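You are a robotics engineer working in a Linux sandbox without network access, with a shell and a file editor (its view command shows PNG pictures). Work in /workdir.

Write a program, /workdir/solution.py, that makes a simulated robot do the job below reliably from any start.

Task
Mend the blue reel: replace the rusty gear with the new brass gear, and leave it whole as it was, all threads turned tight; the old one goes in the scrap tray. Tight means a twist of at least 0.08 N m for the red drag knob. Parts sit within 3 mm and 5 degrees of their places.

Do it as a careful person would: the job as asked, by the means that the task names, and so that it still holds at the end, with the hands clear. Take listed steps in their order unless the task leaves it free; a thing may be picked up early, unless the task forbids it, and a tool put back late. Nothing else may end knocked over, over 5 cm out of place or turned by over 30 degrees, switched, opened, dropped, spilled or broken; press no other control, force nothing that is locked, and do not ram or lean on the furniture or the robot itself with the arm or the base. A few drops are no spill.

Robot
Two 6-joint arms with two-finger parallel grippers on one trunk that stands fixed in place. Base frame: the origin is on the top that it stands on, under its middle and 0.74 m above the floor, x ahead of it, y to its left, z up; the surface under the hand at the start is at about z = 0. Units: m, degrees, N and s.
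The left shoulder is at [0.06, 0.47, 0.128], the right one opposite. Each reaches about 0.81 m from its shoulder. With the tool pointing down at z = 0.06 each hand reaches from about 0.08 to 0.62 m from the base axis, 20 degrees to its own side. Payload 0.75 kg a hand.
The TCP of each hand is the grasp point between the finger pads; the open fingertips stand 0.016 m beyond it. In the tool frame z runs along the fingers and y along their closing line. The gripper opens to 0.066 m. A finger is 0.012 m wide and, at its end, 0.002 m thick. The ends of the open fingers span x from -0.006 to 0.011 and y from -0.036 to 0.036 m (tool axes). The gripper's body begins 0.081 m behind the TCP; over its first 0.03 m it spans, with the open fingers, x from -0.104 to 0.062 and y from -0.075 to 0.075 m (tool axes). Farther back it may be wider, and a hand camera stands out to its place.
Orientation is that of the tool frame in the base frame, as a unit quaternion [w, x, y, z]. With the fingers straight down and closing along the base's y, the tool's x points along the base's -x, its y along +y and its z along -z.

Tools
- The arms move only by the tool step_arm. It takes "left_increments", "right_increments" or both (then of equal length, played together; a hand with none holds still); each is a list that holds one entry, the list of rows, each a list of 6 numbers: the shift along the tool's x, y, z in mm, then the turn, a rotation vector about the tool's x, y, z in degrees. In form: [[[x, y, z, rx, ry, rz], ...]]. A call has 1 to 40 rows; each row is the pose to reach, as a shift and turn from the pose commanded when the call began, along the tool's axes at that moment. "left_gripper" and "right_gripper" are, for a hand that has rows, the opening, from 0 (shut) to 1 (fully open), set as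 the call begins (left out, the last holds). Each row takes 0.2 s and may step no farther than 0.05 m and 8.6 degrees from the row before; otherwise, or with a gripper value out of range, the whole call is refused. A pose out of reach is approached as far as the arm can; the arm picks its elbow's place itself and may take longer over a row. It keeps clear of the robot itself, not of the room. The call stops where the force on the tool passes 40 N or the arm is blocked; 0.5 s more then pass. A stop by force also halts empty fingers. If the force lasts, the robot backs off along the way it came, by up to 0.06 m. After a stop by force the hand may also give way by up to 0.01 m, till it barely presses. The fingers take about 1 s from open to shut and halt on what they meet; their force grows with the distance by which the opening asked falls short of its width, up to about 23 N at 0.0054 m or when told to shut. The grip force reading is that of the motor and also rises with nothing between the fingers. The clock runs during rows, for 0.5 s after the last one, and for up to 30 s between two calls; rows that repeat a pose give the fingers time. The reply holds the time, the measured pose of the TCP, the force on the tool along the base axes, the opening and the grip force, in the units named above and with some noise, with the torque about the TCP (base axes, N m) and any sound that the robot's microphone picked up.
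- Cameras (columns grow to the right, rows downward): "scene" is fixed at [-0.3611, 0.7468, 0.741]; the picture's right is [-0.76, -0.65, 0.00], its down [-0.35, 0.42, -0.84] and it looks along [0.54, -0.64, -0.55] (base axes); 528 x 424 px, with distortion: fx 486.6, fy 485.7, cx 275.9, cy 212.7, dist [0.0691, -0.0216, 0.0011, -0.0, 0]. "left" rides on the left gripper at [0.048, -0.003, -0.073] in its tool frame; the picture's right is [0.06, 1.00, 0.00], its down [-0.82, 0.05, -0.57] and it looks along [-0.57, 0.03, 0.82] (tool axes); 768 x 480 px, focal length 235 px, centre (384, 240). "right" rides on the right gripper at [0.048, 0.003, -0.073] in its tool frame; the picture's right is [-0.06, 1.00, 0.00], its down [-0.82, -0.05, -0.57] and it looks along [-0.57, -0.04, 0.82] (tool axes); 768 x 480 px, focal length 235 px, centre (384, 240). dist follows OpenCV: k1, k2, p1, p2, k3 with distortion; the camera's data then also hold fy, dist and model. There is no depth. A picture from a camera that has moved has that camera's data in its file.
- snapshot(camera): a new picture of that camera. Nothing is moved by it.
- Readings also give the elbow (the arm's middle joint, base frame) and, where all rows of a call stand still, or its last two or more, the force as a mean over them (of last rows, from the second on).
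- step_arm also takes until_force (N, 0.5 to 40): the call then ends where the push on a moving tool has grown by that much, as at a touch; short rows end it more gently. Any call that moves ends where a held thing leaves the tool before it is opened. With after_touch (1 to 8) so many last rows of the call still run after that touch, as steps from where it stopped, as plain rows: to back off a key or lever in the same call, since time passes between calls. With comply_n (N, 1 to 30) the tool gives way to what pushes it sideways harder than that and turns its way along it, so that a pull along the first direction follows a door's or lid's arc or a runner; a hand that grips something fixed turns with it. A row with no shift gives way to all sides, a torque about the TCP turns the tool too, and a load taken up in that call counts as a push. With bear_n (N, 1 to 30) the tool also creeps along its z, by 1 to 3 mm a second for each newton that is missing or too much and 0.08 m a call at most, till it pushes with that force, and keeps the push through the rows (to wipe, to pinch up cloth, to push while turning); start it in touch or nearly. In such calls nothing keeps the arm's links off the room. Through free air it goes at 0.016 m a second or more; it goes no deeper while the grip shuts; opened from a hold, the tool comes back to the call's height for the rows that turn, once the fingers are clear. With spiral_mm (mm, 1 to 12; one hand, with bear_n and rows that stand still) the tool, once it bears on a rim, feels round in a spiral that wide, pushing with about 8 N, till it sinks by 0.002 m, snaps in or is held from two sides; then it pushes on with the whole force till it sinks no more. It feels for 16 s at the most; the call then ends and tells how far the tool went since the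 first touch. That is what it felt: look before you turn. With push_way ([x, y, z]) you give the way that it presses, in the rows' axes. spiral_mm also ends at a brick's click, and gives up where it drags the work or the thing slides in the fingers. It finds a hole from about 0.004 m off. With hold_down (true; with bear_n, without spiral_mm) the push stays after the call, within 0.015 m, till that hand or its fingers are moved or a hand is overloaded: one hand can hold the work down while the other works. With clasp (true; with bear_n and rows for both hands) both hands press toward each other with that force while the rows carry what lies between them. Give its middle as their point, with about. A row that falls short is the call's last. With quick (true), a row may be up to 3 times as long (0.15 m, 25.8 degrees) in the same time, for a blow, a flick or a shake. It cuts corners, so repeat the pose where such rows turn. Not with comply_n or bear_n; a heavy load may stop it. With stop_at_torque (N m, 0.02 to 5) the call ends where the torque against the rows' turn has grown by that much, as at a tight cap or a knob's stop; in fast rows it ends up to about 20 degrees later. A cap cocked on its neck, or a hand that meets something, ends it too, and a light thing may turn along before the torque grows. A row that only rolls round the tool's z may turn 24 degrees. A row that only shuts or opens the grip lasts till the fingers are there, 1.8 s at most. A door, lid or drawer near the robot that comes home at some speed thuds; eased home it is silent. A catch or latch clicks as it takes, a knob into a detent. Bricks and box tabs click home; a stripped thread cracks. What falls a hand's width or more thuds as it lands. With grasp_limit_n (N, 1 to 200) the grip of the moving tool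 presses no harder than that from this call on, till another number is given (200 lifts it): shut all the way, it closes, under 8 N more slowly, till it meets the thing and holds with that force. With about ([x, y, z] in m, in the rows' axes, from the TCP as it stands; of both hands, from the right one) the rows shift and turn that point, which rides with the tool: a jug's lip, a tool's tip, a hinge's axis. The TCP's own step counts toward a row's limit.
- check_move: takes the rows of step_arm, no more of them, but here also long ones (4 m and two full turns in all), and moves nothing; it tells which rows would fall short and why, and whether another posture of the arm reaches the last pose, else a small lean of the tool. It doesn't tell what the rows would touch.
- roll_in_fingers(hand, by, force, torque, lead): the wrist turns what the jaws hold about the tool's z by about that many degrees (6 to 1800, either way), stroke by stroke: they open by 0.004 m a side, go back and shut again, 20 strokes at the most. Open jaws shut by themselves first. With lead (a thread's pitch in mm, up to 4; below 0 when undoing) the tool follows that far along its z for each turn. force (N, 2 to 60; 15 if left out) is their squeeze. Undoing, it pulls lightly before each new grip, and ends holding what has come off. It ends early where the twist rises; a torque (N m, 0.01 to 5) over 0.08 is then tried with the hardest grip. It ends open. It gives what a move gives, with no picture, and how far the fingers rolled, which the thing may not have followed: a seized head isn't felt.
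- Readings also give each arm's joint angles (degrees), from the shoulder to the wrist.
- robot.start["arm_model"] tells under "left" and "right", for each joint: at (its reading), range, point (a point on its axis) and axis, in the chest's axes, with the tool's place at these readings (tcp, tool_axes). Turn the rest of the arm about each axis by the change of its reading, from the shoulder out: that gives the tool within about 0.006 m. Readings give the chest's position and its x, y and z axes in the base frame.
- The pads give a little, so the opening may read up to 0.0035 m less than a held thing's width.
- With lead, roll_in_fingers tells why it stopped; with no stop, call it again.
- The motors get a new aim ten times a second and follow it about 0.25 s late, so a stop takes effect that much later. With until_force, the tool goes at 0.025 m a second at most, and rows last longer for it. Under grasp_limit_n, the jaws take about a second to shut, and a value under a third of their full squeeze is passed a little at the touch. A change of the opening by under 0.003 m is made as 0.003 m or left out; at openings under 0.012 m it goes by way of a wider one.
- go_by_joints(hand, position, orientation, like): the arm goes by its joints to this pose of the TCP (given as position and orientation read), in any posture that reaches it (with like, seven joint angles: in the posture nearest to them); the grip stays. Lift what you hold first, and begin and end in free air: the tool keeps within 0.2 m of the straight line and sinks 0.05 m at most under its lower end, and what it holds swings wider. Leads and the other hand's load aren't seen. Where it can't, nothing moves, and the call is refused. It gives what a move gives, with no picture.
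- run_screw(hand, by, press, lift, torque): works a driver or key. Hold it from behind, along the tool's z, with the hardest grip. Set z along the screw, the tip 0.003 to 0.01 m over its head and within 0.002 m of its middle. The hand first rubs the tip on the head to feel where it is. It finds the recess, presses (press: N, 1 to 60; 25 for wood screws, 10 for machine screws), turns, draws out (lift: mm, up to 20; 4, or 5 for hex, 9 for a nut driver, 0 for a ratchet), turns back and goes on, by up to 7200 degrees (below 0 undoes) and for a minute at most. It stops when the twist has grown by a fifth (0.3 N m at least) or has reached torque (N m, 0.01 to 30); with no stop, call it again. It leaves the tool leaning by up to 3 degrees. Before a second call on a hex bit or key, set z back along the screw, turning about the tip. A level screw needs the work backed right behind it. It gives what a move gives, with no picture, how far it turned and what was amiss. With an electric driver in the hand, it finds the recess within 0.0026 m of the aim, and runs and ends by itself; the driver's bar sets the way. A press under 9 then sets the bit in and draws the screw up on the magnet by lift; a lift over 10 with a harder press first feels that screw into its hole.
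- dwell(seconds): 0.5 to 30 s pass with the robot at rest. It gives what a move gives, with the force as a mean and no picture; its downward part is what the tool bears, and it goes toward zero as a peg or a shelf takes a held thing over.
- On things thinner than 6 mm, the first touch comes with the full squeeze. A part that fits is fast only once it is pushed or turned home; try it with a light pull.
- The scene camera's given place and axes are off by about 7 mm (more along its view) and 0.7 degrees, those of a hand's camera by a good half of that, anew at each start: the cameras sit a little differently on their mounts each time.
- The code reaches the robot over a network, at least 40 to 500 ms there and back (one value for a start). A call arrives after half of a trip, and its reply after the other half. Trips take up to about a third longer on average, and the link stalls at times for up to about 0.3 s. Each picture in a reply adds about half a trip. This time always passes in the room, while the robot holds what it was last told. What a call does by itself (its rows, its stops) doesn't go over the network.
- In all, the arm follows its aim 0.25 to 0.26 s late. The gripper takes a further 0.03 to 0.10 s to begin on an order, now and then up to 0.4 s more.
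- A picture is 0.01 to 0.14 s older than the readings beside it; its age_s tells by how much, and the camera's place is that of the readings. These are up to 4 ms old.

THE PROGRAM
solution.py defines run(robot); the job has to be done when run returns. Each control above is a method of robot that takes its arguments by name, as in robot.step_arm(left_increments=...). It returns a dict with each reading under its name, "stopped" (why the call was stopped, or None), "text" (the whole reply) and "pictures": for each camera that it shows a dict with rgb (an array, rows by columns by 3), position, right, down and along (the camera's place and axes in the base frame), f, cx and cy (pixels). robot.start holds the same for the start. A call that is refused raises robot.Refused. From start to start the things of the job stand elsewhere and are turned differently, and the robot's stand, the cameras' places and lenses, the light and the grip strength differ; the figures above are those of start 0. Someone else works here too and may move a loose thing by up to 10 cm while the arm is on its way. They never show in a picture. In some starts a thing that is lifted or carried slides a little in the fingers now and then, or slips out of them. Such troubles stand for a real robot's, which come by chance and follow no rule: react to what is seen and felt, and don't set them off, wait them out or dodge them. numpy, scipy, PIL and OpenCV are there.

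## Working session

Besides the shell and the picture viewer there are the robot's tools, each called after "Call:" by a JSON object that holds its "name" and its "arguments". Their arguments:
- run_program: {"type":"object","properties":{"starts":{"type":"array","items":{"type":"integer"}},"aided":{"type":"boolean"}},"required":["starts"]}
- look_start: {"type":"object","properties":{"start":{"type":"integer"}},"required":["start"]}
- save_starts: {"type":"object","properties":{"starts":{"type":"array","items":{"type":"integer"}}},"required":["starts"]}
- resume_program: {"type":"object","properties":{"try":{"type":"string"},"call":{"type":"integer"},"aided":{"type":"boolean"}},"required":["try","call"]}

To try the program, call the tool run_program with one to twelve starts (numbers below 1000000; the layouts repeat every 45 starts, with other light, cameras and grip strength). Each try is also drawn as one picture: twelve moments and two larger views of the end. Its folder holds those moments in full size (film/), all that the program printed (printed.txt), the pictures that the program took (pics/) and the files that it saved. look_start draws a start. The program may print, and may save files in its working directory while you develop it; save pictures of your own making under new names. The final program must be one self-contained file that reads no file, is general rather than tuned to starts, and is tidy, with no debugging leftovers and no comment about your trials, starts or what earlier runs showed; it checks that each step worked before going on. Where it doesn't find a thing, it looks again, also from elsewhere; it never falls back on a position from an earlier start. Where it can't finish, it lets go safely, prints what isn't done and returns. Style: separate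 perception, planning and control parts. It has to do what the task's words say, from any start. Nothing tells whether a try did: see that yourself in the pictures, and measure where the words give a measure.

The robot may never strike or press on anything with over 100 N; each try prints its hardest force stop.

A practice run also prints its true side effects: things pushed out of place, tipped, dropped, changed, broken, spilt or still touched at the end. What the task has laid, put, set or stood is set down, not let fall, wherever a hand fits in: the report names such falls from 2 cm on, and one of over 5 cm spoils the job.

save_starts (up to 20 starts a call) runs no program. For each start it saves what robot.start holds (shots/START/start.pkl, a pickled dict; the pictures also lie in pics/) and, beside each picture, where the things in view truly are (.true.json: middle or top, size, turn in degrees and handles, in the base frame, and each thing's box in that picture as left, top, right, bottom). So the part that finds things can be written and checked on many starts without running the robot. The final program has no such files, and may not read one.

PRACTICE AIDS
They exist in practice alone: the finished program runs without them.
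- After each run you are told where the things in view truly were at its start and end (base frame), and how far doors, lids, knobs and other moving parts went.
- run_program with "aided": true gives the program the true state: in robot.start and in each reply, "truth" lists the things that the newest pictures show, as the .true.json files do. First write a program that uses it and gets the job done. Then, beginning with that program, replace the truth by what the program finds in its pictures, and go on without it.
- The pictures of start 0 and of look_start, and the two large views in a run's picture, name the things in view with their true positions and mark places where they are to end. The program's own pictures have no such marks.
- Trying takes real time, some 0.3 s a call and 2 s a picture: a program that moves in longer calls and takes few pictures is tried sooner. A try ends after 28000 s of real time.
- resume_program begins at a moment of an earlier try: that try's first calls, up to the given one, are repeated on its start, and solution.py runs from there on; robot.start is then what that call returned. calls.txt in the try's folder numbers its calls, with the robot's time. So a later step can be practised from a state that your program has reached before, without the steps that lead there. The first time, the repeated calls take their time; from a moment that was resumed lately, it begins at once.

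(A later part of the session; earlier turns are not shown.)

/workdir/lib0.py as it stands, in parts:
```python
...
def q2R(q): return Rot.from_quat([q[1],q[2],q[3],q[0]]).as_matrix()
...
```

Call:
{"name": "run_program", "arguments": {"starts": [0,6], "aided": true}}

```text
start 0: the program ran to its end; ended at 77 s after 72 calls; force stops 0; side effects: none; picture: runs/006_start0/film.png
truly, at the start (base frame, m): brass gear middle [0.072, 0.263, 0.01], turned 79.0 degrees; gold spool middle [0.155, -0.05, 0.133], turned -90.0 degrees; red drag knob middle [0.155, -0.05, 0.169], turned -90.0 degrees; surf scrap top [0.137, -0.219, 0.004], turned -108.0 degrees; leaflet middle [0.417, -0.247, 0.133], turned -88.0 degrees; blue reel middle [0.169, -0.029, 0.091], turned -90.0 degrees; scrap tray middle [0.137, -0.219, 0.011], turned -108.0 degrees; reel cradle middle [0.155, -0.05, 0.02], turned -90.0 degrees
truly, at the end (base frame, m): brass gear middle [0.072, 0.263, 0.01], turned 79.0 degrees; gold spool middle [0.155, -0.05, 0.133], turned -90.0 degrees; red drag knob middle [0.155, -0.05, 0.169], turned -90.0 degrees; surf scrap top [0.137, -0.219, 0.004], turned -108.0 degrees; blue reel middle [0.169, -0.029, 0.091], turned -90.0 degrees; scrap tray middle [0.137, -0.219, 0.011], turned -108.0 degrees; reel cradle middle [0.155, -0.05, 0.02], turned -90.0 degrees; leaflet middle [0.417, -0.247, 0.133], turned -88.0 degrees; service mat middle [0.126, 0.213, 0.002], turned -88.0 degrees
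80.8, 4.7, 0.0, 87.2, -0.5, 89.6, 0.1] None []
right cmd [0.2 0.  0.2] err [-1.4 -0.1  2.1] rerr [ 0.319  -0.6196  0.1667] F [-5.8, -20.3, -8.5] gap 0.066 J [73.8, 27.2, 0.0, 56.3, -0.5, 96.1, 0.1] None []
right cmd [0.25 0.   0.15] err [-0.6  0.1  5.1] rerr [ 0.2253 -0.539   0.2494] F [-0.1, 1.9, 6.6] gap 0.066 J [68.2, 30.9, 0.0, 59.0, -0.4, 89.7, 0.0] None []
right cmd [ 0.26 -0.05  0.12] err [ -0.6   0.4 -13.4] rerr [-1.7448  0.4004 -0.0633] F [8.6, 19.4, 0.5] gap 0.066 J [64.7, 24.7, 0.0, 78.6, -0.3, 78.4, -9.7] None []
right cmd [ 0.25 -0.14  0.1 ] err [ 0.4  0.7 -7.9] rerr [-1.3802  0.5715 -0.0187] F [7.2, 14.7, -0.2] gap 0.066 J [60.2, 10.3, 0.0, 103.4, -0.3, 67.8, -9.8] None []
right cmd [ 0.24 -0.2   0.06] err [ 0.2  0.3 -5.3] rerr [-0.9273  0.4379 -0.208 ] F [8.2, 10.8, -2.5] gap 0.066 J [56.4, 4.0, 0.0, 120.2, -0.2, 56.8, -19.6] None []
right cmd [ 0.24 -0.2   0.15] err [-0.3 -1.  -8.7] rerr [-1.2653  0.5496  0.1614] F [2.5, 1.2, -8.1] gap 0.066 J [56.4, -3.3, 0.0, 110.8, -0.2, 73.9, 19.9] None []
right cmd [ 0.14 -0.2   0.15] err [ 1.8  0.6 -4.4] rerr [-0.9853 -0.0208 -0.4891] F [4.3, 12.1, 0.5] gap 0.066 J [73.4, -11.4, 0.0, 118.5, -0.3, 73.8, 0.4] None []
right cmd [ 0.14 -0.2   0.08] err [1.1 0.5 5. ] rerr [ 0.6635 -0.5056 -0.3288] F [0.8, 0.3, 6.0] gap 0.066 J [73.5, -7.6, 0.0, 127.3, -0.3, 59.6, 0.3] None []
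right cmd [ 0.14 -0.25  0.2 ] err [-0.2 -0.2 -6.4] rerr [-1.1078 -0.2163  0.1925] F [0.3, 3.8, -8.9] gap 0.066 J [70.4, -22.6, 0.0, 119.3, -0.5, 84.4, 0.2] None []
right cmd [ 0.05 -0.2   0.15] err [ 2.2 -1.4  2.4] rerr [ 0.4156 -0.5596 -0.5004] F [1.6, -5.6, 3.1] gap 0.066 J [92.1, -15.3, 0.0, 120.9, -0.6, 74.0, 0.6] None []
right cmd [ 0.2  -0.3   0.15] err [ 0.1  1.6 -1.2] rerr [-0.3599 -0.0431  0.0394] F [4.5, 7.6, -1.9] gap 0.066 J [51.1, -23.9, 0.0, 129.0, -0.3, 75.3, 0.5] None []
right cmd [ 0.22 -0.35  0.08] err [0.4 1.7 3.6] rerr [ 0.6008 -0.702  -0.1255] F [-2.8, -0.2, 6.6] gap 0.066 J [37.1, -23.5, 0.0, 142.1, 0.1, 60.5, -29.7] None []
right cmd [ 0.2  -0.3   0.25] err [-0.8 -2.5  0.6] rerr [ 0.553  -0.482   0.0924] F [-4.6, -7.4, -8.5] gap 0.066 J [50.2, -27.0, 0.0, 111.6, 0.1, 94.7, 29.5] None []
right cmd [ 0.2  -0.2   0.22] err [ 0.  -2.1  5.8] rerr [ 0.6172 -0.8844 -0.5726] F [0.5, -1.4, 6.5] gap 0.066 J [62.8, -24.1, 0.0, 116.8, -0.8, 66.5, 0.8] None []
right cmd [ 0.16 -0.15  0.2 ] err [ 0.7 -2.7  0.8] rerr [ 0.6468 -0.7388 -0.5849] F [-3.3, -11.6, -6.9] gap 0.066 J [72.7, -11.6, 0.0, 108.7, -0.6, 72.3, 0.6] None []

start 6: the program ran to its end; ended at 64 s after 72 calls; force stops 0; side effects: none; picture: runs/006_start6/film.png
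truly, at the start (base frame, m): brass gear middle [0.105, 0.147, 0.01], turned -48.0 degrees; gold spool middle [0.155, -0.05, 0.133], turned -90.0 degrees; red drag knob middle [0.155, -0.05, 0.169], turned -90.0 degrees; surf scrap top [0.095, -0.22, 0.004], turned -88.0 degrees; leaflet middle [0.451, -0.176, 0.133], turned -99.0 degrees; blue reel middle [0.169, -0.029, 0.091], turned -90.0 degrees; scrap tray middle [0.095, -0.22, 0.011], turned -88.0 degrees; reel cradle middle [0.155, -0.05, 0.02], turned -90.0 degrees; service mat middle [0.125, 0.227, 0.002], turned -108.0 degrees
truly, at the end (base frame, m): brass gear middle [0.105, 0.147, 0.01], turned -48.0 degrees; gold spool middle [0.155, -0.05, 0.133], turned -90.0 degrees; red drag knob middle [0.155, -0.05, 0.169], turned -90.0 degrees; surf scrap top [0.095, -0.22, 0.004], turned -88.0 degrees; blue reel middle [0.169, -0.029, 0.091], turned -90.0 degrees; reel cradle middle [0.155, -0.05, 0.02], turned -90.0 degrees; scrap tray middle [0.095, -0.22, 0.011], turned -88.0 degrees; leaflet middle [0.451, -0.176, 0.133], turned -99.0 degrees; service mat middle [0.125, 0.227, 0.002], turned -108.0 degrees
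, 87.9, -0.7, 89.1, 0.3] None []
right cmd [0.2 0.  0.2] err [-1.1 -0.5  0.2] rerr [-0.4829 -0.503   0.0749] F [-6.9, -22.0, -9.9] gap 0.0659 J [73.8, 27.8, 0.0, 55.6, -0.6, 96.9, 0.1] None []
right cmd [0.25 0.   0.15] err [-1.4 -0.3  0.2] rerr [-0.3799 -0.2562  0.0903] F [-8.6, -20.6, -5.2] gap 0.0659 J [68.3, 31.5, 0.0, 59.0, -0.3, 89.9, 0.1] None []
right cmd [ 0.26 -0.05  0.12] err [ -0.4   0.3 -12.1] rerr [-1.6757  0.3093  0.0973] F [7.2, 19.2, -0.2] gap 0.0659 J [64.8, 24.6, 0.0, 78.6, -0.4, 78.4, -9.8] None []
right cmd [ 0.25 -0.14  0.1 ] err [-0.1  0.1 -7.4] rerr [-1.277   0.2244  0.1409] F [6.6, 13.9, 0.4] gap 0.0659 J [60.3, 10.0, 0.0, 103.8, -0.5, 67.5, -9.8] None []
right cmd [ 0.24 -0.2   0.06] err [ 0.1  1.1 -3.4] rerr [-0.8754  0.1867  0.0431] F [7.6, 12.0, -0.9] gap 0.0659 J [56.6, 3.8, 0.0, 120.1, -0.3, 57.0, -19.6] None []
right cmd [ 0.24 -0.2   0.15] err [ 0.1 -1.2 -8.4] rerr [-1.23    0.4409  0.0526] F [0.6, -1.6, -8.5] gap 0.0659 J [56.3, -3.4, 0.0, 110.8, -0.2, 73.9, 20.0] None []
right cmd [ 0.14 -0.2   0.15] err [ 3.4  1.1 -2.9] rerr [-0.688  -0.2277 -0.3288] F [3.7, 12.4, 2.6] gap 0.0659 J [73.2, -11.5, 0.0, 118.4, -0.4, 73.7, 0.2] None []
right cmd [ 0.14 -0.2   0.08] err [2.2 0.8 4.5] rerr [ 0.5033 -0.4824 -0.1685] F [0.6, 1.3, 7.1] gap 0.0659 J [73.3, -7.4, 0.0, 127.2, -0.3, 59.6, 0.1] None []
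right cmd [ 0.14 -0.25  0.2 ] err [-1.3  0.2 -5.3] rerr [-1.1451  0.0372  0.0329] F [-1.3, 1.6, -9.4] gap 0.0659 J [70.7, -22.6, 0.0, 119.0, -0.4, 84.8, 0.5] None []
right cmd [ 0.05 -0.2   0.15] err [1.3 0.1 2.5] rerr [ 0.3331 -0.4801 -0.3383] F [0.9, -2.8, 2.6] gap 0.0659 J [92.2, -14.9, 0.0, 120.6, -0.5, 74.1, 0.5] None []
right cmd [ 0.2  -0.3   0.15] err [ 2.2  1.7 -1.1] rerr [-0.4144 -0.1956  0.143 ] F [6.2, 8.7, 1.3] gap 0.0659 J [50.7, -23.8, 0.0, 128.8, -0.4, 75.1, 0.1] None []
right cmd [ 0.22 -0.35  0.08] err [1.2 2.5 3.9] rerr [ 0.6008 -0.702  -0.1255] F [0.3, 1.8, 7.7] gap 0.0659 J [37.3, -23.3, 0.0, 141.9, 0.0, 60.5, -29.6] None []
right cmd [ 0.2  -0.3   0.25] err [-2.1 -2.6 -0.1] rerr [ 0.3995 -0.277  -0.0203] F [-4.6, -7.2, -9.8] gap 0.0659 J [50.5, -27.0, 0.0, 111.8, 0.0, 94.8, 30.0] None []
right cmd [ 0.2  -0.2   0.22] err [ 1.  -1.5  5.1] rerr [ 0.355  -0.4914 -0.493 ] F [0.4, -0.2, 6.9] gap 0.0659 J [62.6, -23.7, 0.0, 116.5, -0.4, 66.8, 0.4] None []
right cmd [ 0.16 -0.15  0.2 ] err [ 0.8 -2.3 -1.5] rerr [ 0.1802 -0.5401 -0.1663] F [-2.7, -12.0, -7.0] gap 0.0659 J [72.8, -11.2, 0.0, 108.6, -0.6, 72.4, 0.4] None []
```

```bash
cd /workdir; ls runs/006_start0; cut -c1-200 runs/006_start0/printed.txt | head -21; python3 -c "
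import pickle
d=pickle.load(open('runs/006_start0/log.pkl','rb'))
print(d['log'][3]['read'].keys()); print({k:v for k,v in d['log'][3]['pic'].items() if k!='rgb'}); print(d['log'][3]['read']['right_joint angles'])
"
```

```text
calls.txt
film
film.png
log.pkl
pics
printed.txt
solution.py
right cmd [ 0.22 -0.2   0.28] err [ 1.5  2.2 -4.9] rerr [-1.1513  0.3996 -0.3715] F [9.0, 12.2, 7.7] gap 0.066 J [59.4, -6.7, 0.0, 88.7, -0.2, 99.3, 0.3] None []
right cmd [ 0.2  -0.1   0.28] err [-0.6 -2.6  2.9] rerr [ 0.1371 -0.6017 -0.464 ] F [-5.0, -11.5, -6.7] gap 0.066 J [69.5, 7.6, 0.0, 69.9, -0.5, 102.2, 0.5] None []
right cmd [ 0.155 -0.05   0.25 ] err [-0.2 -4.1  1.6] rerr [-0.215  -0.4652 -0.3288] F [-2.5, -16.3, -6.1] gap 0.066 J [77.4, 14.0, 0.0, 67.0, -0.5, 99.1, 0.3] None []
right cmd [ 0.155 -0.05   0.21 ] err [ 0.4 -0.5  0.3] rerr [-0.2151 -0.4653 -0.1678] F [1.3, 7.7, 6.6] gap 0.066 J [77.4, 14.1, 0.0, 74.9, -0.5, 91.1, 0.3] None []
right cmd [ 0.155 -0.05   0.23 ] err [ 0.2 -0.6 -0.9] rerr [-0.0539 -0.4829 -0.2391] F [-2.0, -13.4, -9.2] gap 0.066 J [77.5, 14.1, 0.0, 71.3, -0.5, 94.6, 0.3] None []
right cmd [ 0.155 -0.05   0.21 ] err [ 0.2 -0.2 -0.1] rerr [-0.054  -0.4832 -0.1678] F [2.8, 6.3, 6.5] gap 0.066 J [77.5, 14.1, 0.0, 74.9, -0.5, 91.1, 0.3] None []
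right cmd [ 0.165 -0.05   0.21 ] err [-1.  -1.2  0.9] rerr [-0.0594 -0.4828  0.1382] F [-4.7, -17.1, -7.2] gap 0.066 J [76.3, 14.3, 0.0, 74.4, -0.5, 91.3, 0.2] None []
right cmd [ 0.155 -0.05   0.21 ] err [2.6 0.4 0.9] rerr [-0.054  -0.4832 -0.3288] F [0.8, 2.4, 3.1] gap 0.066 J [77.2, 14.3, 0.0, 74.4, -0.5, 91.3, 0.2] None []
right cmd [ 0.155 -0.04   0.21 ] err [ 1.6 -0.9  1. ] rerr [-0.0527 -0.4832 -0.2042] F [-2.5, -17.6, -7.7] gap 0.066 J [77.6, 16.0, 0.0, 72.0, -0.5, 92.1, 0.2] None []
right cmd [ 0.155 -0.05   0.21 ] err [ -0.2   2.2 -12.2] rerr [-1.9679 -0.1062  0.0828] F [4.5, 21.3, 5.3] gap 0.066 J [77.6, 16.0, 0.0, 74.5, -0.5, 91.5, 0.2] None []
right cmd [ 0.155 -0.05   0.21 ] err [ -0.4   2.3 -12.2] rerr [-1.8654 -0.037  -0.0363] F [0.6, 8.7, -3.7] gap 0.066 J [77.6, 15.8, 0.0, 74.7, -0.4, 91.3, -19.7] None []
right cmd [ 0.155 -0.05   0.21 ] err [ -0.3   2.2 -11.6] rerr [-1.7919 -0.0645  0.2313] F [3.5, 16.0, 1.9] gap 0.066 J [77.5, 15.8, 0.0, 74.7, -0.4, 91.3, 20.0] None []
right cmd [ 0.155 -0.05   0.21 ] err [ -0.2   2.  -11.1] rerr [-1.7514 -0.0709  0.4008] F [0.2, 4.1, -4.4] gap 0.066 J [77.5, 15.7, 0.0, 74.7, -0.4, 91.3, 49.9] None []
right cmd [ 0.155 -0.05   0.21 ] err [  0.2   1.9 -10.5] rerr [-1.7234 -0.1879  0.3392] F [1.9, 8.4, -0.1] gap 0.066 J [77.5, 15.6, 0.0, 74.7, -0.4, 91.3, 79.9] None []
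right cmd [ 0.155 -0.05   0.21 ] err [  1.    2.1 -10.8] rerr [-1.4319 -0.4108 -0.3288] F [1.3, 8.9, -1.9] gap 0.066 J [77.5, 15.5, 0.0, 74.9, -0.7, 90.9, 0.6] None []
right cmd [ 0.155 -0.05   0.21 ] err [-0.4 -1.3  2.5] rerr [ 0.2897 -0.6679 -0.0813] F [-4.7, -18.4, -8.1] gap 0.066 J [77.5, 21.1, 0.0, 64.5, -0.5, 104.0, 0.2] None []
right cmd [ 0.155 -0.05   0.21 ] err [  1.1   2.2 -10.3] rerr [-1.7882 -0.2418 -0.0902] F [4.4, 17.7, 4.4] gap 0.066 J [77.5, 5.6, 0.0, 89.5, -0.7, 71.7, 0.3] None []
right cmd [ 0.155 -0.05   0.21 ] err [-0.7 -1.1  2.1] rerr [ 0.2831 -0.5652 -0.0779] F [-6.2, -15.8, -7.6] gap 0.066 J [72.9, 13.8, 0.0, 75.5, 9.5, 91.0, -4.2] None []
right cmd [ 0.155 -0.05   0.21 ] err [ 0.3 -1.   1.9] rerr [ 0.1759 -0.224   0.21  ] F [-0.6, -15.6, -7.1] gap 0.066 J [81.9, 14.0, 0.0, 75.2, -10.2, 91.4, 4.3] None []
right cmd [ 0.2  -0.08  0.22] err [ -0.5   3.4 -10.4] rerr [-1.4258 -0.1629  0.0499] F [6.0, 19.1, 5.0] gap 0.066 J [70.8, 12.3, 0.0, 77.6, -0.7, 91.5, 0.4] None []
right cmd [ 0.12 -0.1   0.22] err [ 2.3  3.4 -7.5] rerr [-1.5664 -0.2801 -0.1952] F [2.2, 17.3, 4.0] gap 0.066 J [80.8, 4.7, 0.0, 87.2, -0.5, 89.6, 0.1] None []
dict_keys(['stopped', 'clock', 'left_position', 'left_orientation', 'left_force', 'left_ft_torque', 'left_finger_gap', 'left_finger_force', 'left_joint angles', 'left_elbow', 'right_position', 'right_orientation', 'right_force', 'right_ft_torque', 'right_finger_gap', 'right_finger_force', 'right_joint angles', 'right_elbow', "right joints allow a turn about the tool's z of", 'chest position', 'chest axes', 'truth'])
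{'position': array([ 0.1416, -0.0958,  0.284 ]), 'right': array([-0.9598,  0.2803, -0.0085]), 'down': array([0.2247, 0.7869, 0.5749]), 'along': array([ 0.1679,  0.5498, -0.8182]), 'f': 235.4, 'cx': 384.0, 'cy': 240.0, 'age_s': 0.02}
[77.4, 14.1, 0.0, 74.9, -0.5, 91.1, 0.3]
```

```bash
cd /workdir; cat > tmp/mount.py <<'E'
exec(open('/workdir/lib0.py').read())
for s in range(0,45,4):
    st=pickle.load(open(f'shots/{s}/start.pkl','rb'))
    for side in ['right','left']:
        p=st['pictures'][side]; R=q2R(st[side+'_orientation']); t=np.array(st[side+'_position'])
        Rc=np.stack([p['right'],p['down'],p['along']],1)
        print(s,side,R.T@(p['position']-t),Rot.from_matrix(R.T@Rc).as_euler('ZYX',degrees=True),p['f'],p['cx'],p['cy'],p.get('dist'),p['rgb'].shape, st['arm_model'][side]['point'][0],st['chest position'])
E
python3 tmp/mount.py
python3 -c "
from PIL import Image
import numpy as np
W=Image.new('RGB',(1536,1440))
for i in range(24):
    W.paste(Image.open(f'shots/{i}/pics/000_right.png').resize((384,240)),((i%4)*384,(i//4)*240))
W.save('tmp/a.png')
"
```

```text
0 right [ 0.0474  0.0032 -0.0737] [ 93.3589   0.0236 -35.0656] 235.4 384.0 240.0 None (480, 768, 3) [0.06, -0.47, -0.048] [0.0001, -0.0002, 0.1281]
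0 left [ 0.0484 -0.0021 -0.0727] [ 86.427   -0.0312 -35.0101] 235.4 384.0 240.0 None (480, 768, 3) [0.06, 0.47, -0.048] [0.0001, -0.0002, 0.1281]
4 right [ 0.0475  0.0027 -0.0737] [ 93.3608   0.1522 -35.1412] 235.4 384.0 240.0 None (480, 768, 3) [0.06, -0.47, -0.048] [0.0001, 0.0, 0.1279]
4 left [ 0.0488 -0.0017 -0.0726] [ 86.559    0.0469 -35.1196] 235.4 384.0 240.0 None (480, 768, 3) [0.06, 0.47, -0.048] [0.0001, 0.0, 0.1279]
8 right [ 0.048   0.0024 -0.0736] [ 93.4005  -0.1861 -35.2163] 235.4 384.0 240.0 None (480, 768, 3) [0.06, -0.47, -0.048] [0.0, 0.0001, 0.1279]
8 left [ 0.0466 -0.0029 -0.0726] [ 86.5295  -0.1222 -35.1177] 235.4 384.0 240.0 None (480, 768, 3) [0.06, 0.47, -0.048] [0.0, 0.0001, 0.1279]
12 right [ 0.0475  0.0031 -0.0737] [ 93.6315  -0.0596 -35.1203] 235.4 384.0 240.0 None (480, 768, 3) [0.06, -0.47, -0.048] [-0.0, -0.0, 0.1279]
12 left [ 0.0487 -0.0021 -0.0729] [ 86.7724  -0.0311 -35.0683] 235.4 384.0 240.0 None (480, 768, 3) [0.06, 0.47, -0.048] [-0.0, -0.0, 0.1279]
16 right [ 0.0477  0.003  -0.0736] [ 93.2885  -0.0094 -35.1543] 235.4 384.0 240.0 None (480, 768, 3) [0.06, -0.47, -0.048] [0.0002, 0.0, 0.1279]
16 left [ 0.0487 -0.003  -0.0726] [ 86.4579  -0.0676 -35.1146] 235.4 384.0 240.0 None (480, 768, 3) [0.06, 0.47, -0.048] [0.0002, 0.0, 0.1279]
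20 right [ 0.0476  0.0033 -0.0735] [ 93.4417   0.1063 -35.1894] 235.4 384.0 240.0 None (480, 768, 3) [0.06, -0.47, -0.048] [0.0001, -0.0001, 0.128]
20 left [ 0.0482 -0.0024 -0.0728] [ 86.5777   0.0205 -35.2573] 235.4 384.0 240.0 None (480, 768, 3) [0.06, 0.47, -0.048] [0.0001, -0.0001, 0.128]
24 right [ 0.0478  0.0029 -0.0736] [ 93.3648  -0.0118 -35.0795] 235.4 384.0 240.0 None (480, 768, 3) [0.06, -0.47, -0.048] [0.0002, 0.0001, 0.1279]
24 left [ 0.0481 -0.0035 -0.0729] [ 86.4575  -0.0044 -35.1806] 235.4 384.0 240.0 None (480, 768, 3) [0.06, 0.47, -0.048] [0.0002, 0.0001, 0.1279]
28 right [ 0.0476  0.0032 -0.0737] [ 93.4468  -0.1025 -35.1925] 235.4 384.0 240.0 None (480, 768, 3) [0.06, -0.47, -0.048] [-0.0001, -0.0003, 0.1281]
28 left [ 0.0484 -0.0023 -0.0727] [ 86.5739  -0.0265 -35.2259] 235.4 384.0 240.0 None (480, 768, 3) [0.06, 0.47, -0.048] [-0.0001, -0.0003, 0.1281]
32 right [ 0.0475  0.0031 -0.0736] [ 93.5104  -0.041  -35.0826] 235.4 384.0 240.0 None (480, 768, 3) [0.06, -0.47, -0.048] [0.0, -0.0, 0.1281]
32 left [ 0.0486 -0.0025 -0.0727] [ 86.6004  -0.0773 -34.9697] 235.4 384.0 240.0 None (480, 768, 3) [0.06, 0.47, -0.048] [0.0, -0.0, 0.1281]
36 right [ 0.0477  0.0026 -0.0734] [ 93.4903   0.0345 -35.2361] 235.4 384.0 240.0 None (480, 768, 3) [0.06, -0.47, -0.048] [0.0, -0.0001, 0.128]
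36 left [ 0.0472 -0.0034 -0.0729] [ 86.6232  -0.0236 -35.2146] 235.4 384.0 240.0 None (480, 768, 3) [0.06, 0.47, -0.048] [0.0, -0.0001, 0.128]
40 right [ 0.0475  0.003  -0.0739] [ 93.4169   0.0242 -35.0746] 235.4 384.0 240.0 None (480, 768, 3) [0.06, -0.47, -0.048] [0.0, -0.0001, 0.128]
40 left [ 0.0478 -0.0018 -0.0726] [ 86.6264   0.026  -35.1258] 235.4 384.0 240.0 None (480, 768, 3) [0.06, 0.47, -0.048] [0.0, -0.0001, 0.128]
44 right [ 0.0447  0.0024 -0.0696] [ 93.3858   0.0583 -35.1193] 235.4 384.0 240.0 None (480, 768, 3) [0.06, -0.47, -0.048] [-0.0, 0.0002, 0.1279]
44 left [ 0.0476 -0.002  -0.0727] [ 86.4715   0.1111 -35.1943] 235.4 384.0 240.0 None (480, 768, 3) [0.06, 0.47, -0.048] [-0.0, 0.0002, 0.1279]
```

View /workdir/tmp/a.png

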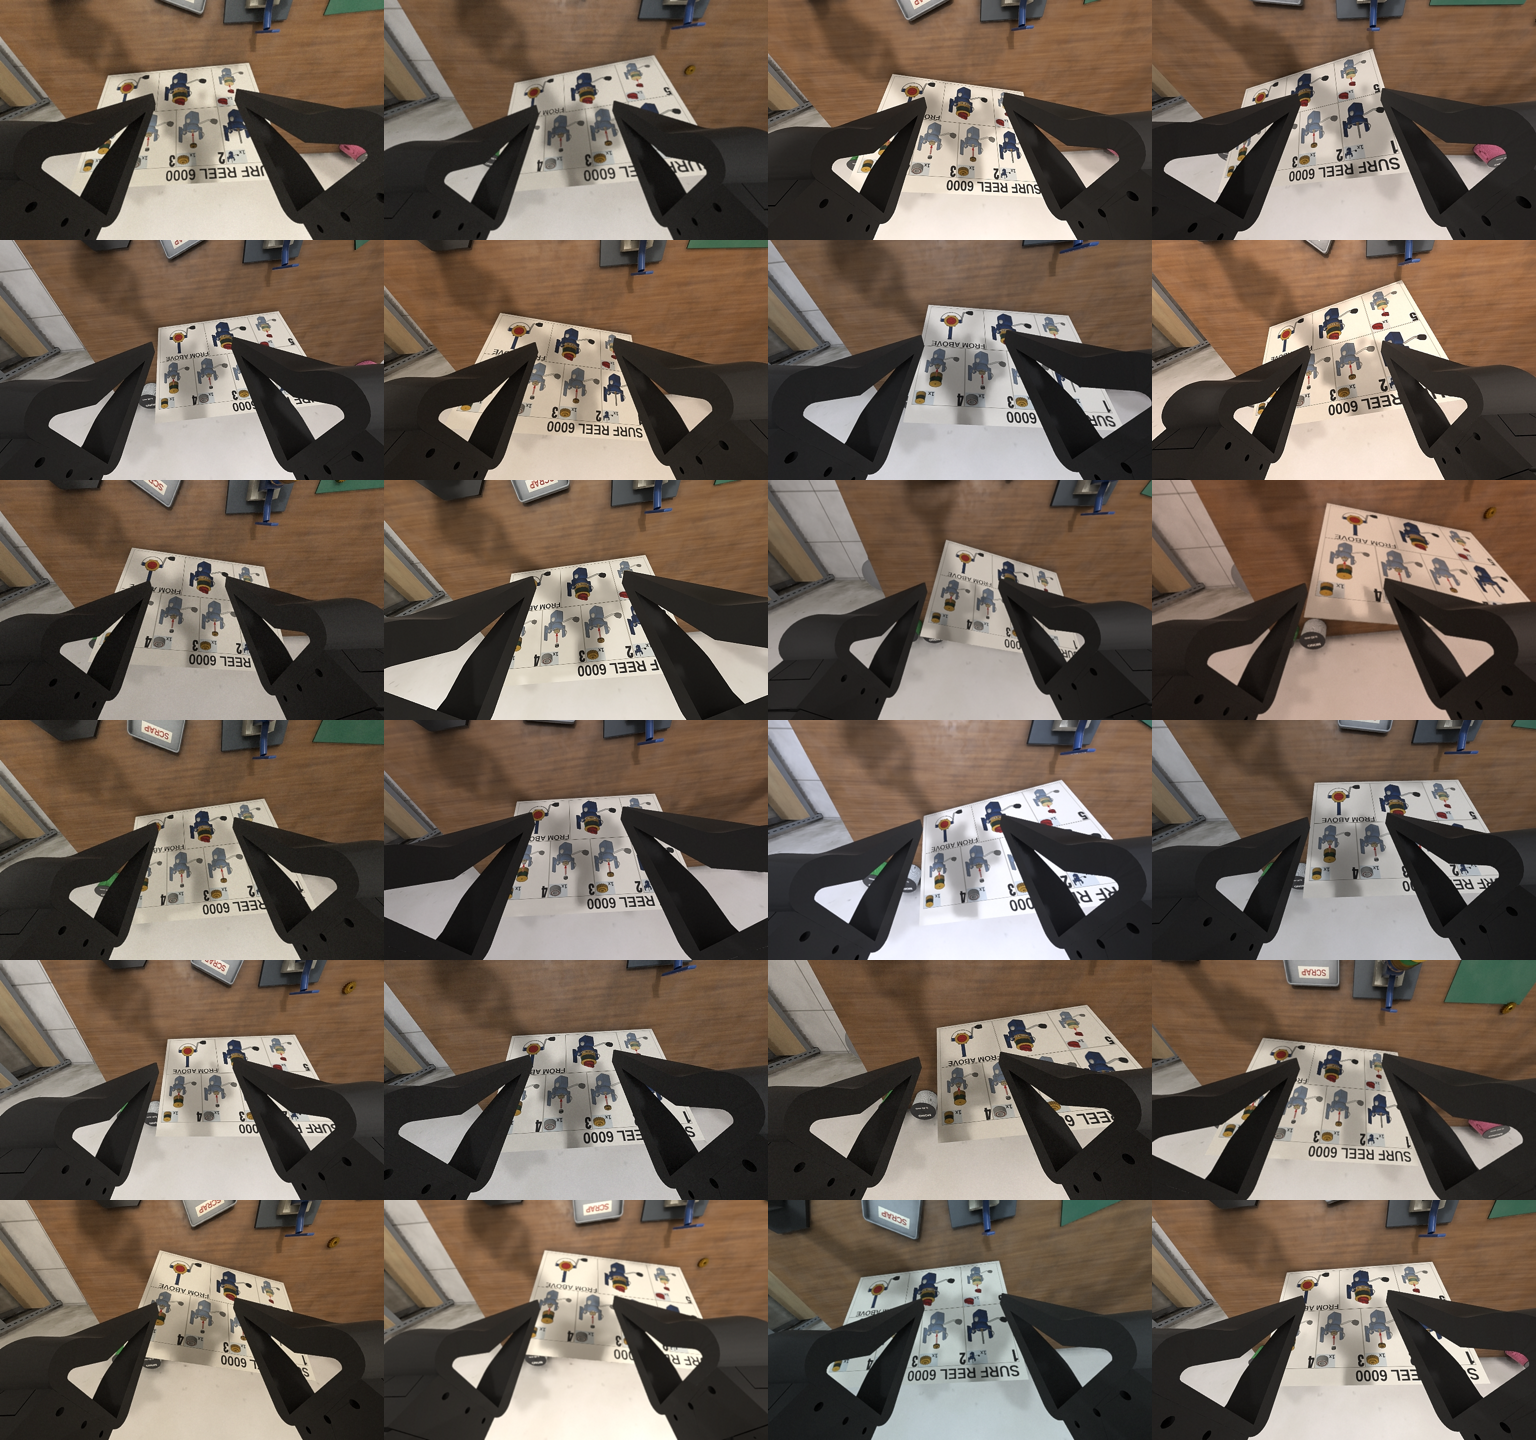

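```bash
cd /workdir; cat > ba0.py <<'E'
exec(open('/workdir/lib0.py').read())
import scipy.sparse as sp, scipy.sparse.linalg as spl
def camRT(p):
    R=np.stack([p['right'],p['down'],p['along']],1); u,_,v=np.linalg.svd(R); return u@v,np.array(p['position'],float)
def skew(v):
    v=np.asarray(v); z=np.zeros(v.shape[:-1])
    return np.stack([np.stack([z,-v[...,2],v[...,1]],-1),np.stack([v[...,2],z,-v[...,0]],-1),np.stack([-v[...,1],v[...,0],z],-1)],-2)
def finger_mask(imgs):
    g=np.stack([cv2.GaussianBlur(cv2.cvtColor(i,cv2.COLOR_RGB2GRAY),(0,0),1) for i in imgs]); mx=np.percentile(g,90,axis=0)
    m=(mx<0.45*np.median(mx[:150])).astype(np.uint8)
    return cv2.dilate(m,np.ones((9,9),np.uint8))
def feats(img,mask):
    g=cv2.cvtColor(img,cv2.COLOR_RGB2GRAY)
    s=cv2.SIFT_create(nfeatures=1500,contrastThreshold=0.012,enable_precise_upscale=True)
    k,d=s.detectAndCompute(g,(mask==0).astype(np.uint8))
    d=np.sqrt(d/(d.sum(1,keepdims=True)+1e-9))
    return np.array([a.pt for a in k]),d.astype(np.float32),np.array([a.size for a in k])
def tracks(F,cams,f,c):
    n=len(F); off=np.cumsum([0]+[len(a[0]) for a in F]); par=np.arange(off[-1])
    def find(a):
        while par[a]!=a: par[a]=par[par[a]]; a=par[a]
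        return a
    K=np.array([[f,0,c[0]],[0,f,c[1]],[0,0,1]])
    for i in range(n):
        for j in range(i+1,n):
            S=F[i][1]@F[j][1].T; b=S.argmax(1); s1=S[np.arange(len(b)),b]; S2=S.copy(); S2[np.arange(len(b)),b]=-1
            ok=(np.sqrt(np.maximum(2-2*s1,0))<0.75*np.sqrt(2-2*S2.max(1)))&(S.argmax(0)[b]==np.arange(len(b)))
            a=np.nonzero(ok)[0]; b=b[ok]
            if len(a)<20: continue
            E,m=cv2.findEssentialMat(F[i][0][a],F[j][0][b],K,cv2.RANSAC,0.999,1.0)
            if m is None or m.sum()<15: continue
            m=m.ravel()>0
            for x,y in zip(a[m],b[m]): par[find(off[i]+x)]=find(off[j]+y)
    root=np.array([find(a) for a in range(off[-1])]); im=np.repeat(np.arange(n),np.diff(off)); uv=np.concatenate([a[0] for a in F]); sz=np.concatenate([a[2] for a in F])
    obs=[];X=[]
    order=np.argsort(root,kind='stable'); groups=np.split(order,np.nonzero(np.diff(root[order]))[0]+1)
    for g in groups:
        if len(g)<3: continue
        u,idx,cnt=np.unique(im[g],return_index=True,return_counts=True); g=g[idx[cnt==1]]
        if len(g)<3: continue
        d=np.array([cams[im[k]][0]@np.array([(uv[k,0]-c[0])/f,(uv[k,1]-c[1])/f,1]) for k in g]); d/=np.linalg.norm(d,axis=1,keepdims=True)
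        o=np.array([cams[im[k]][1] for k in g]); P=np.eye(3)-d[:,:,None]*d[:,None,:]
        if np.linalg.eigvalsh(P.mean(0))[0]<np.radians(2.5)**2: continue
        x=np.linalg.solve(P.sum(0),np.einsum('nij,nj->i',P,o))
        if (((x-o)*d).sum(1)<0.03).any(): continue
        for k in g: obs.append((im[k],len(X),uv[k,0],uv[k,1],sz[k]))
        X.append(x)
    return np.array(obs),np.array(X)
def proj(Rs,ts,X,obs,f,c):
    i=obs[:,0].astype(int); j=obs[:,1].astype(int)
    pc=np.einsum('nji,nj->ni',Rs[i],X[j]-ts[i]); z=np.maximum(pc[:,2],1e-3)
    r=np.stack([f*pc[:,0]/z+c[0]-obs[:,2],f*pc[:,1]/z+c[1]-obs[:,3]],1)
    D=np.zeros((len(i),2,3)); D[:,0,0]=D[:,1,1]=f/z; D[:,0,2]=-f*pc[:,0]/z**2; D[:,1,2]=-f*pc[:,1]/z**2
    JX=D@Rs[i].transpose(0,2,1); Jc=np.concatenate([-JX,JX@skew(X[j]-ts[i])],2)
    return r,JX,Jc,i,j,pc
def freeBA(cams,X,obs,f,c,its=25,sp_=0.01,sr=0.05,intr=False):
    Rs=np.array([a[0] for a in cams]); ts=np.array([a[1] for a in cams]); R0=Rs.copy(); t0=ts.copy(); n=len(Rs); X=X.copy(); c=np.array(c,float)
    for it in range(its):
        r,JX,Jc,i,j,pc=proj(Rs,ts,X,obs,f,c); e=np.linalg.norm(r,axis=1)
        s=max(0.4,10*0.6**it); w=1/(1+(e/s)**2)/0.3**2/np.maximum(obs[:,4]/3,1)**2
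        m=len(i); rows=np.arange(2*m).reshape(m,2)
        A=sp.csr_matrix(((Jc*np.sqrt(w)[:,None,None]).ravel(),(np.repeat(rows.ravel(),6),(6*i[:,None,None]+np.arange(6)+np.zeros((1,2,1),int)).ravel())),shape=(2*m,6*n))
        Ji=np.zeros((m,2,3)); Ji[:,:,0]=pc[:,:2]/pc[:,2:]; Ji[:,0,1]=Ji[:,1,2]=1
        A=sp.hstack([A,sp.csr_matrix((Ji*np.sqrt(w)[:,None,None]).reshape(-1,3))]).tocsr()
        B=sp.csr_matrix(((JX*np.sqrt(w)[:,None,None]).ravel(),(np.repeat(rows.ravel(),3),(3*j[:,None,None]+np.arange(3)+np.zeros((1,2,1),int)).ravel())),shape=(2*m,3*len(X)))
        rw=(r*np.sqrt(w)[:,None]).ravel()
        V=np.zeros((len(X),3,3)); np.add.at(V,j,np.einsum('nki,nkj->nij',JX,JX)*w[:,None,None]); V+=np.eye(3)*(1e2+1e-5*np.trace(V,axis1=1,axis2=2)[:,None,None])
        Vi=sp.bsr_matrix((np.linalg.inv(V),np.arange(len(X)),np.arange(len(X)+1)))
        W=A.T@B; pr=np.r_[np.tile([1/sp_**2]*3+[1/sr**2]*3,n),[1e-2 if intr and it>8 else 1e12]*3]
        dev=np.r_[np.c_[ts-t0,Rot.from_matrix(Rs@R0.transpose(0,2,1)).as_rotvec()].ravel(),0,0,0]
        S=(A.T@A-W@Vi@W.T).toarray()+np.diag(pr); gX=B.T@rw; g=A.T@rw-W@(Vi@gX)+pr*dev
        d=-np.linalg.solve(S,g); dX=-Vi@(gX+W.T@d); X+=dX.reshape(-1,3); f+=d[-3]; c+=d[-2:]; d=d[:-3].reshape(n,6)
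        ts=ts+d[:,:3]; Rs=Rot.from_rotvec(d[:,3:]).as_matrix()@Rs
    r=proj(Rs,ts,X,obs,f,c)[0]; e=np.linalg.norm(r,axis=1)
    print('median err',np.median(e),'inl',(e<1).mean(),'f,c',f,c,'obs/img',np.bincount(i[e<1]))
    return Rs,ts,X,e
if __name__=='__main__':
    import sys
    d=pickle.load(open(sys.argv[1]+'/log.pkl','rb')); L=[l for l in d['log'] if l['cam']=='right']
    imgs=[l['pic']['rgb'] for l in L]; m=finger_mask(imgs); F=[feats(i,m) for i in imgs]; cams=[camRT(l['pic']) for l in L]
    f=L[0]['pic']['f']; c=(383.5,239.5)
    obs,X=tracks(F,cams,f,c); print(len(obs),len(X))
    freeBA(cams,X,obs,f,c,intr=True)
    Rs,ts,X,e=freeBA(cams,X,obs,f,c)
    pickle.dump((Rs,ts,X,obs,e),open(sys.argv[1]+'/ba.pkl','wb'))
    for k,(R,t) in enumerate(cams): print(k,((ts[k]-t)*1000).round(2),Rot.from_matrix(Rs[k]@R.T).as_rotvec(degrees=True).round(2),L[k]['read']['right_joint angles'])
E
time python3 ba0.py runs/006_start0; python3 ba0.py runs/006_start6 | head -16
```

```text
5493 804
median err 0.3240614666756472 inl 0.7545967595121064 f,c 234.72223555982737 [382.9528 239.27  ] obs/img [121 111 165 201 183 204 164 190 189 178  77 107  81  85 196 153 123 119 145 140 127 134  71  52  20  18 116 122  56 124  46  85  16  67  69  90]
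median err 0.3241359799529077 inl 0.7536865101037684 f,c 235.3999999996444 [383.5 239.5] obs/img [121 111 164 201 182 204 164 190 190 179  77 106  81  85 196 153 123 118 144 140 127 134  71  52  20  16 116 122  56 124  47  85  16  66  69  90]
0 [-1.02  1.62  0.09] [ 0.26 -0.13  0.2 ] [59.4, -6.7, 0.0, 88.7, -0.2, 99.3, 0.3]
1 [-0.05  1.13 -1.2 ] [0.24 0.01 0.23] [69.5, 7.6, 0.0, 69.9, -0.5, 102.2, 0.5]
2 [ 0.68  1.02 -1.35] [0.16 0.16 0.21] [77.4, 14.0, 0.0, 67.0, -0.5, 99.1, 0.3]
3 [ 0.44  0.37 -0.89] [0.17 0.18 0.15] [77.4, 14.1, 0.0, 74.9, -0.5, 91.1, 0.3]
4 [ 0.5   0.85 -1.2 ] [0.17 0.16 0.15] [77.5, 14.1, 0.0, 71.3, -0.5, 94.6, 0.3]
5 [ 0.53  0.33 -0.73] [0.18 0.16 0.15] [77.5, 14.1, 0.0, 74.9, -0.5, 91.1, 0.3]
6 [ 0.67  0.4  -1.  ] [0.16 0.14 0.14] [76.3, 14.3, 0.0, 74.4, -0.5, 91.3, 0.2]
7 [ 0.74  0.23 -0.9 ] [0.18 0.17 0.14] [77.2, 14.3, 0.0, 74.4, -0.5, 91.3, 0.2]
8 [ 0.76  0.18 -0.83] [0.19 0.18 0.14] [77.6, 16.0, 0.0, 72.0, -0.5, 92.1, 0.2]
9 [ 0.72  0.27 -0.8 ] [0.17 0.19 0.13] [77.6, 16.0, 0.0, 74.5, -0.5, 91.5, 0.2]
10 [-0.79  1.05 -1.13] [0.15 0.24 0.1 ] [77.6, 15.8, 0.0, 74.7, -0.4, 91.3, -19.7]
11 [ 1.52 -1.23 -0.93] [0.13 0.05 0.13] [77.5, 15.8, 0.0, 74.7, -0.4, 91.3, 20.0]
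12 [ 1.96 -3.91 -0.82] [ 0.07 -0.08  0.12] [77.5, 15.7, 0.0, 74.7, -0.4, 91.3, 49.9]
13 [ -3.77 -11.54  -2.07] [ 0.54 -0.81  0.89] [77.5, 15.6, 0.0, 74.7, -0.4, 91.3, 79.9]
14 [ 0.64  0.2  -0.96] [0.17 0.21 0.14] [77.5, 15.5, 0.0, 74.9, -0.7, 90.9, 0.6]
15 [ 1.04  0.3  -1.74] [0.22 0.31 0.13] [77.5, 21.1, 0.0, 64.5, -0.5, 104.0, 0.2]
16 [0.02 0.15 0.8 ] [ 0.16 -0.09  0.07] [77.5, 5.6, 0.0, 89.5, -0.7, 71.7, 0.3]
17 [ 0.44  0.45 -1.02] [ 0.33  0.06 -0.05] [72.9, 13.8, 0.0, 75.5, 9.5, 91.0, -4.2]
18 [ 0.66  0.46 -0.27] [-0.06  0.19  0.29] [81.9, 14.0, 0.0, 75.2, -10.2, 91.4, 4.3]
19 [ 0.36 -0.24 -0.54] [0.19 0.06 0.1 ] [70.8, 12.3, 0.0, 77.6, -0.7, 91.5, 0.4]
20 [ 0.06  1.73 -0.26] [0.16 0.25 0.09] [80.8, 4.7, 0.0, 87.2, -0.5, 89.6, 0.1]
21 [ 0.88 -1.1  -1.01] [0.17 0.09 0.17] [73.8, 27.2, 0.0, 56.3, -0.5, 96.1, 0.1]
22 [ 0.73 -2.83 -0.45] [ 0.22 -0.    0.16] [68.2, 30.9, 0.0, 59.0, -0.4, 89.7, 0.0]
23 [ 0.08 -2.63  0.37] [ 0.3  -0.02  0.04] [64.7, 24.7, 0.0, 78.6, -0.3, 78.4, -9.7]
24 [-1.94 -2.34  4.93] [-0.07 -0.2  -0.1 ] [60.2, 10.3, 0.0, 103.4, -0.3, 67.8, -9.8]
25 [-0.13 -1.77  3.42] [ 0.66  0.58 -0.1 ] [56.4, 4.0, 0.0, 120.2, -0.2, 56.8, -19.6]
26 [-0.51 -2.53  2.39] [ 0.18 -0.29 -0.05] [56.4, -3.3, 0.0, 110.8, -0.2, 73.9, 19.9]
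27 [-0.88  1.27  2.02] [ 0.19  0.05 -0.02] [73.4, -11.4, 0.0, 118.5, -0.3, 73.8, 0.4]
28 [-0.67  0.96  3.26] [ 0.11  0.01 -0.17] [73.5, -7.6, 0.0, 127.3, -0.3, 59.6, 0.3]
29 [-1.06  3.05  1.33] [0.2  0.06 0.1 ] [70.4, -22.6, 0.0, 119.3, -0.5, 84.4, 0.2]
30 [-1.34  3.64  1.14] [ 0.05  0.24 -0.05] [92.1, -15.3, 0.0, 120.9, -0.6, 74.0, 0.6]
31 [-1.49  1.16  2.95] [ 0.23 -0.39 -0.02] [51.1, -23.9, 0.0, 129.0, -0.3, 75.3, 0.5]
32 [-3.36  1.08  1.71] [ 0.42 -1.39  0.01] [37.1, -23.5, 0.0, 142.1, 0.1, 60.5, -29.7]
33 [-0.71  0.25  1.96] [ 0.05 -0.36  0.14] [50.2, -27.0, 0.0, 111.6, 0.1, 94.7, 29.5]
34 [-0.93  1.66  3.16] [ 0.04 -0.41  0.06] [62.8, -24.1, 0.0, 116.8, -0.8, 66.5, 0.8]
35 [-0.47  1.46  1.51] [ 0.16 -0.1   0.09] [72.7, -11.6, 0.0, 108.7, -0.6, 72.3, 0.6]
6606 931
median err 0.29110122298133245 inl 0.8088101725703906 f,c 235.23957616387193 [383.44   239.6455] obs/img [230 228 220 191 199 194 188 196 183 194 110 167 118  93 166 171 153 146 182 216 167 152 146 157 118  34  99 139  67 172  39 105  25  90 140 148]
median err 0.29011364621171537 inl 0.8089615501059643 f,c 235.39999999983047 [383.5 239.5] obs/img [230 228 220 191 199 194 188 197 184 194 111 169 117  93 166 171 152 146 181 217 166 152 147 157 118  34  99 138  67 172  39 105  25  90 139 148]
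0 [1.99 0.69 0.21] [ 0.21  0.09 -0.19] [59.5, -7.2, 0.0, 88.7, -0.2, 99.2, 0.6]
1 [-0.41  0.96 -0.48] [ 0.07  0.07 -0.13] [69.3, 7.7, 0.0, 70.4, -0.4, 101.9, 0.4]
2 [-2.16 -0.35 -0.95] [ 0.02  0.02 -0.16] [77.5, 14.6, 0.0, 66.5, -0.6, 99.5, 0.3]
3 [-1.86 -0.27 -0.7 ] [ 0.02  0.06 -0.29] [77.5, 14.6, 0.0, 74.2, -0.6, 91.6, 0.3]
4 [-1.87  0.04 -0.76] [ 0.03  0.06 -0.23] [77.5, 14.6, 0.0, 71.2, -0.6, 95.0, 0.3]
5 [-1.74 -0.39 -0.92] [ 0.03  0.07 -0.29] [77.5, 14.6, 0.0, 74.3, -0.6, 91.6, 0.3]
6 [-1.73  0.01 -0.47] [ 0.06  0.1  -0.26] [76.4, 14.6, 0.0, 74.3, -0.6, 91.4, 0.2]
7 [-1.71 -0.08 -0.97] [ 0.03  0.09 -0.3 ] [77.3, 14.6, 0.0, 74.4, -0.5, 91.4, 0.2]
8 [-2.29 -0.18 -0.79] [-0.06  0.06 -0.31] [77.6, 16.1, 0.0, 72.1, -0.5, 92.3, 0.4]
9 [-1.92 -0.29 -0.87] [ 0.02  0.04 -0.28] [77.6, 16.0, 0.0, 74.3, -0.5, 91.5, 0.3]
10 [-3.55  1.01 -0.84] [ 0.06 -0.06 -0.29] [77.6, 15.9, 0.0, 74.4, -0.5, 91.4, -19.4]
11 [-1.11 -1.88 -0.71] [ 0.    0.11 -0.27] [77.5, 15.6, 0.0, 74.6, -0.5, 91.2, 20.1]
12 [-0.31 -4.09 -0.29] [-0.04  0.24 -0.31] [77.5, 15.6, 0.0, 74.6, -0.5, 91.2, 49.9]
real	0m24.288s
user	0m43.854s
sys	0m0.224s
```

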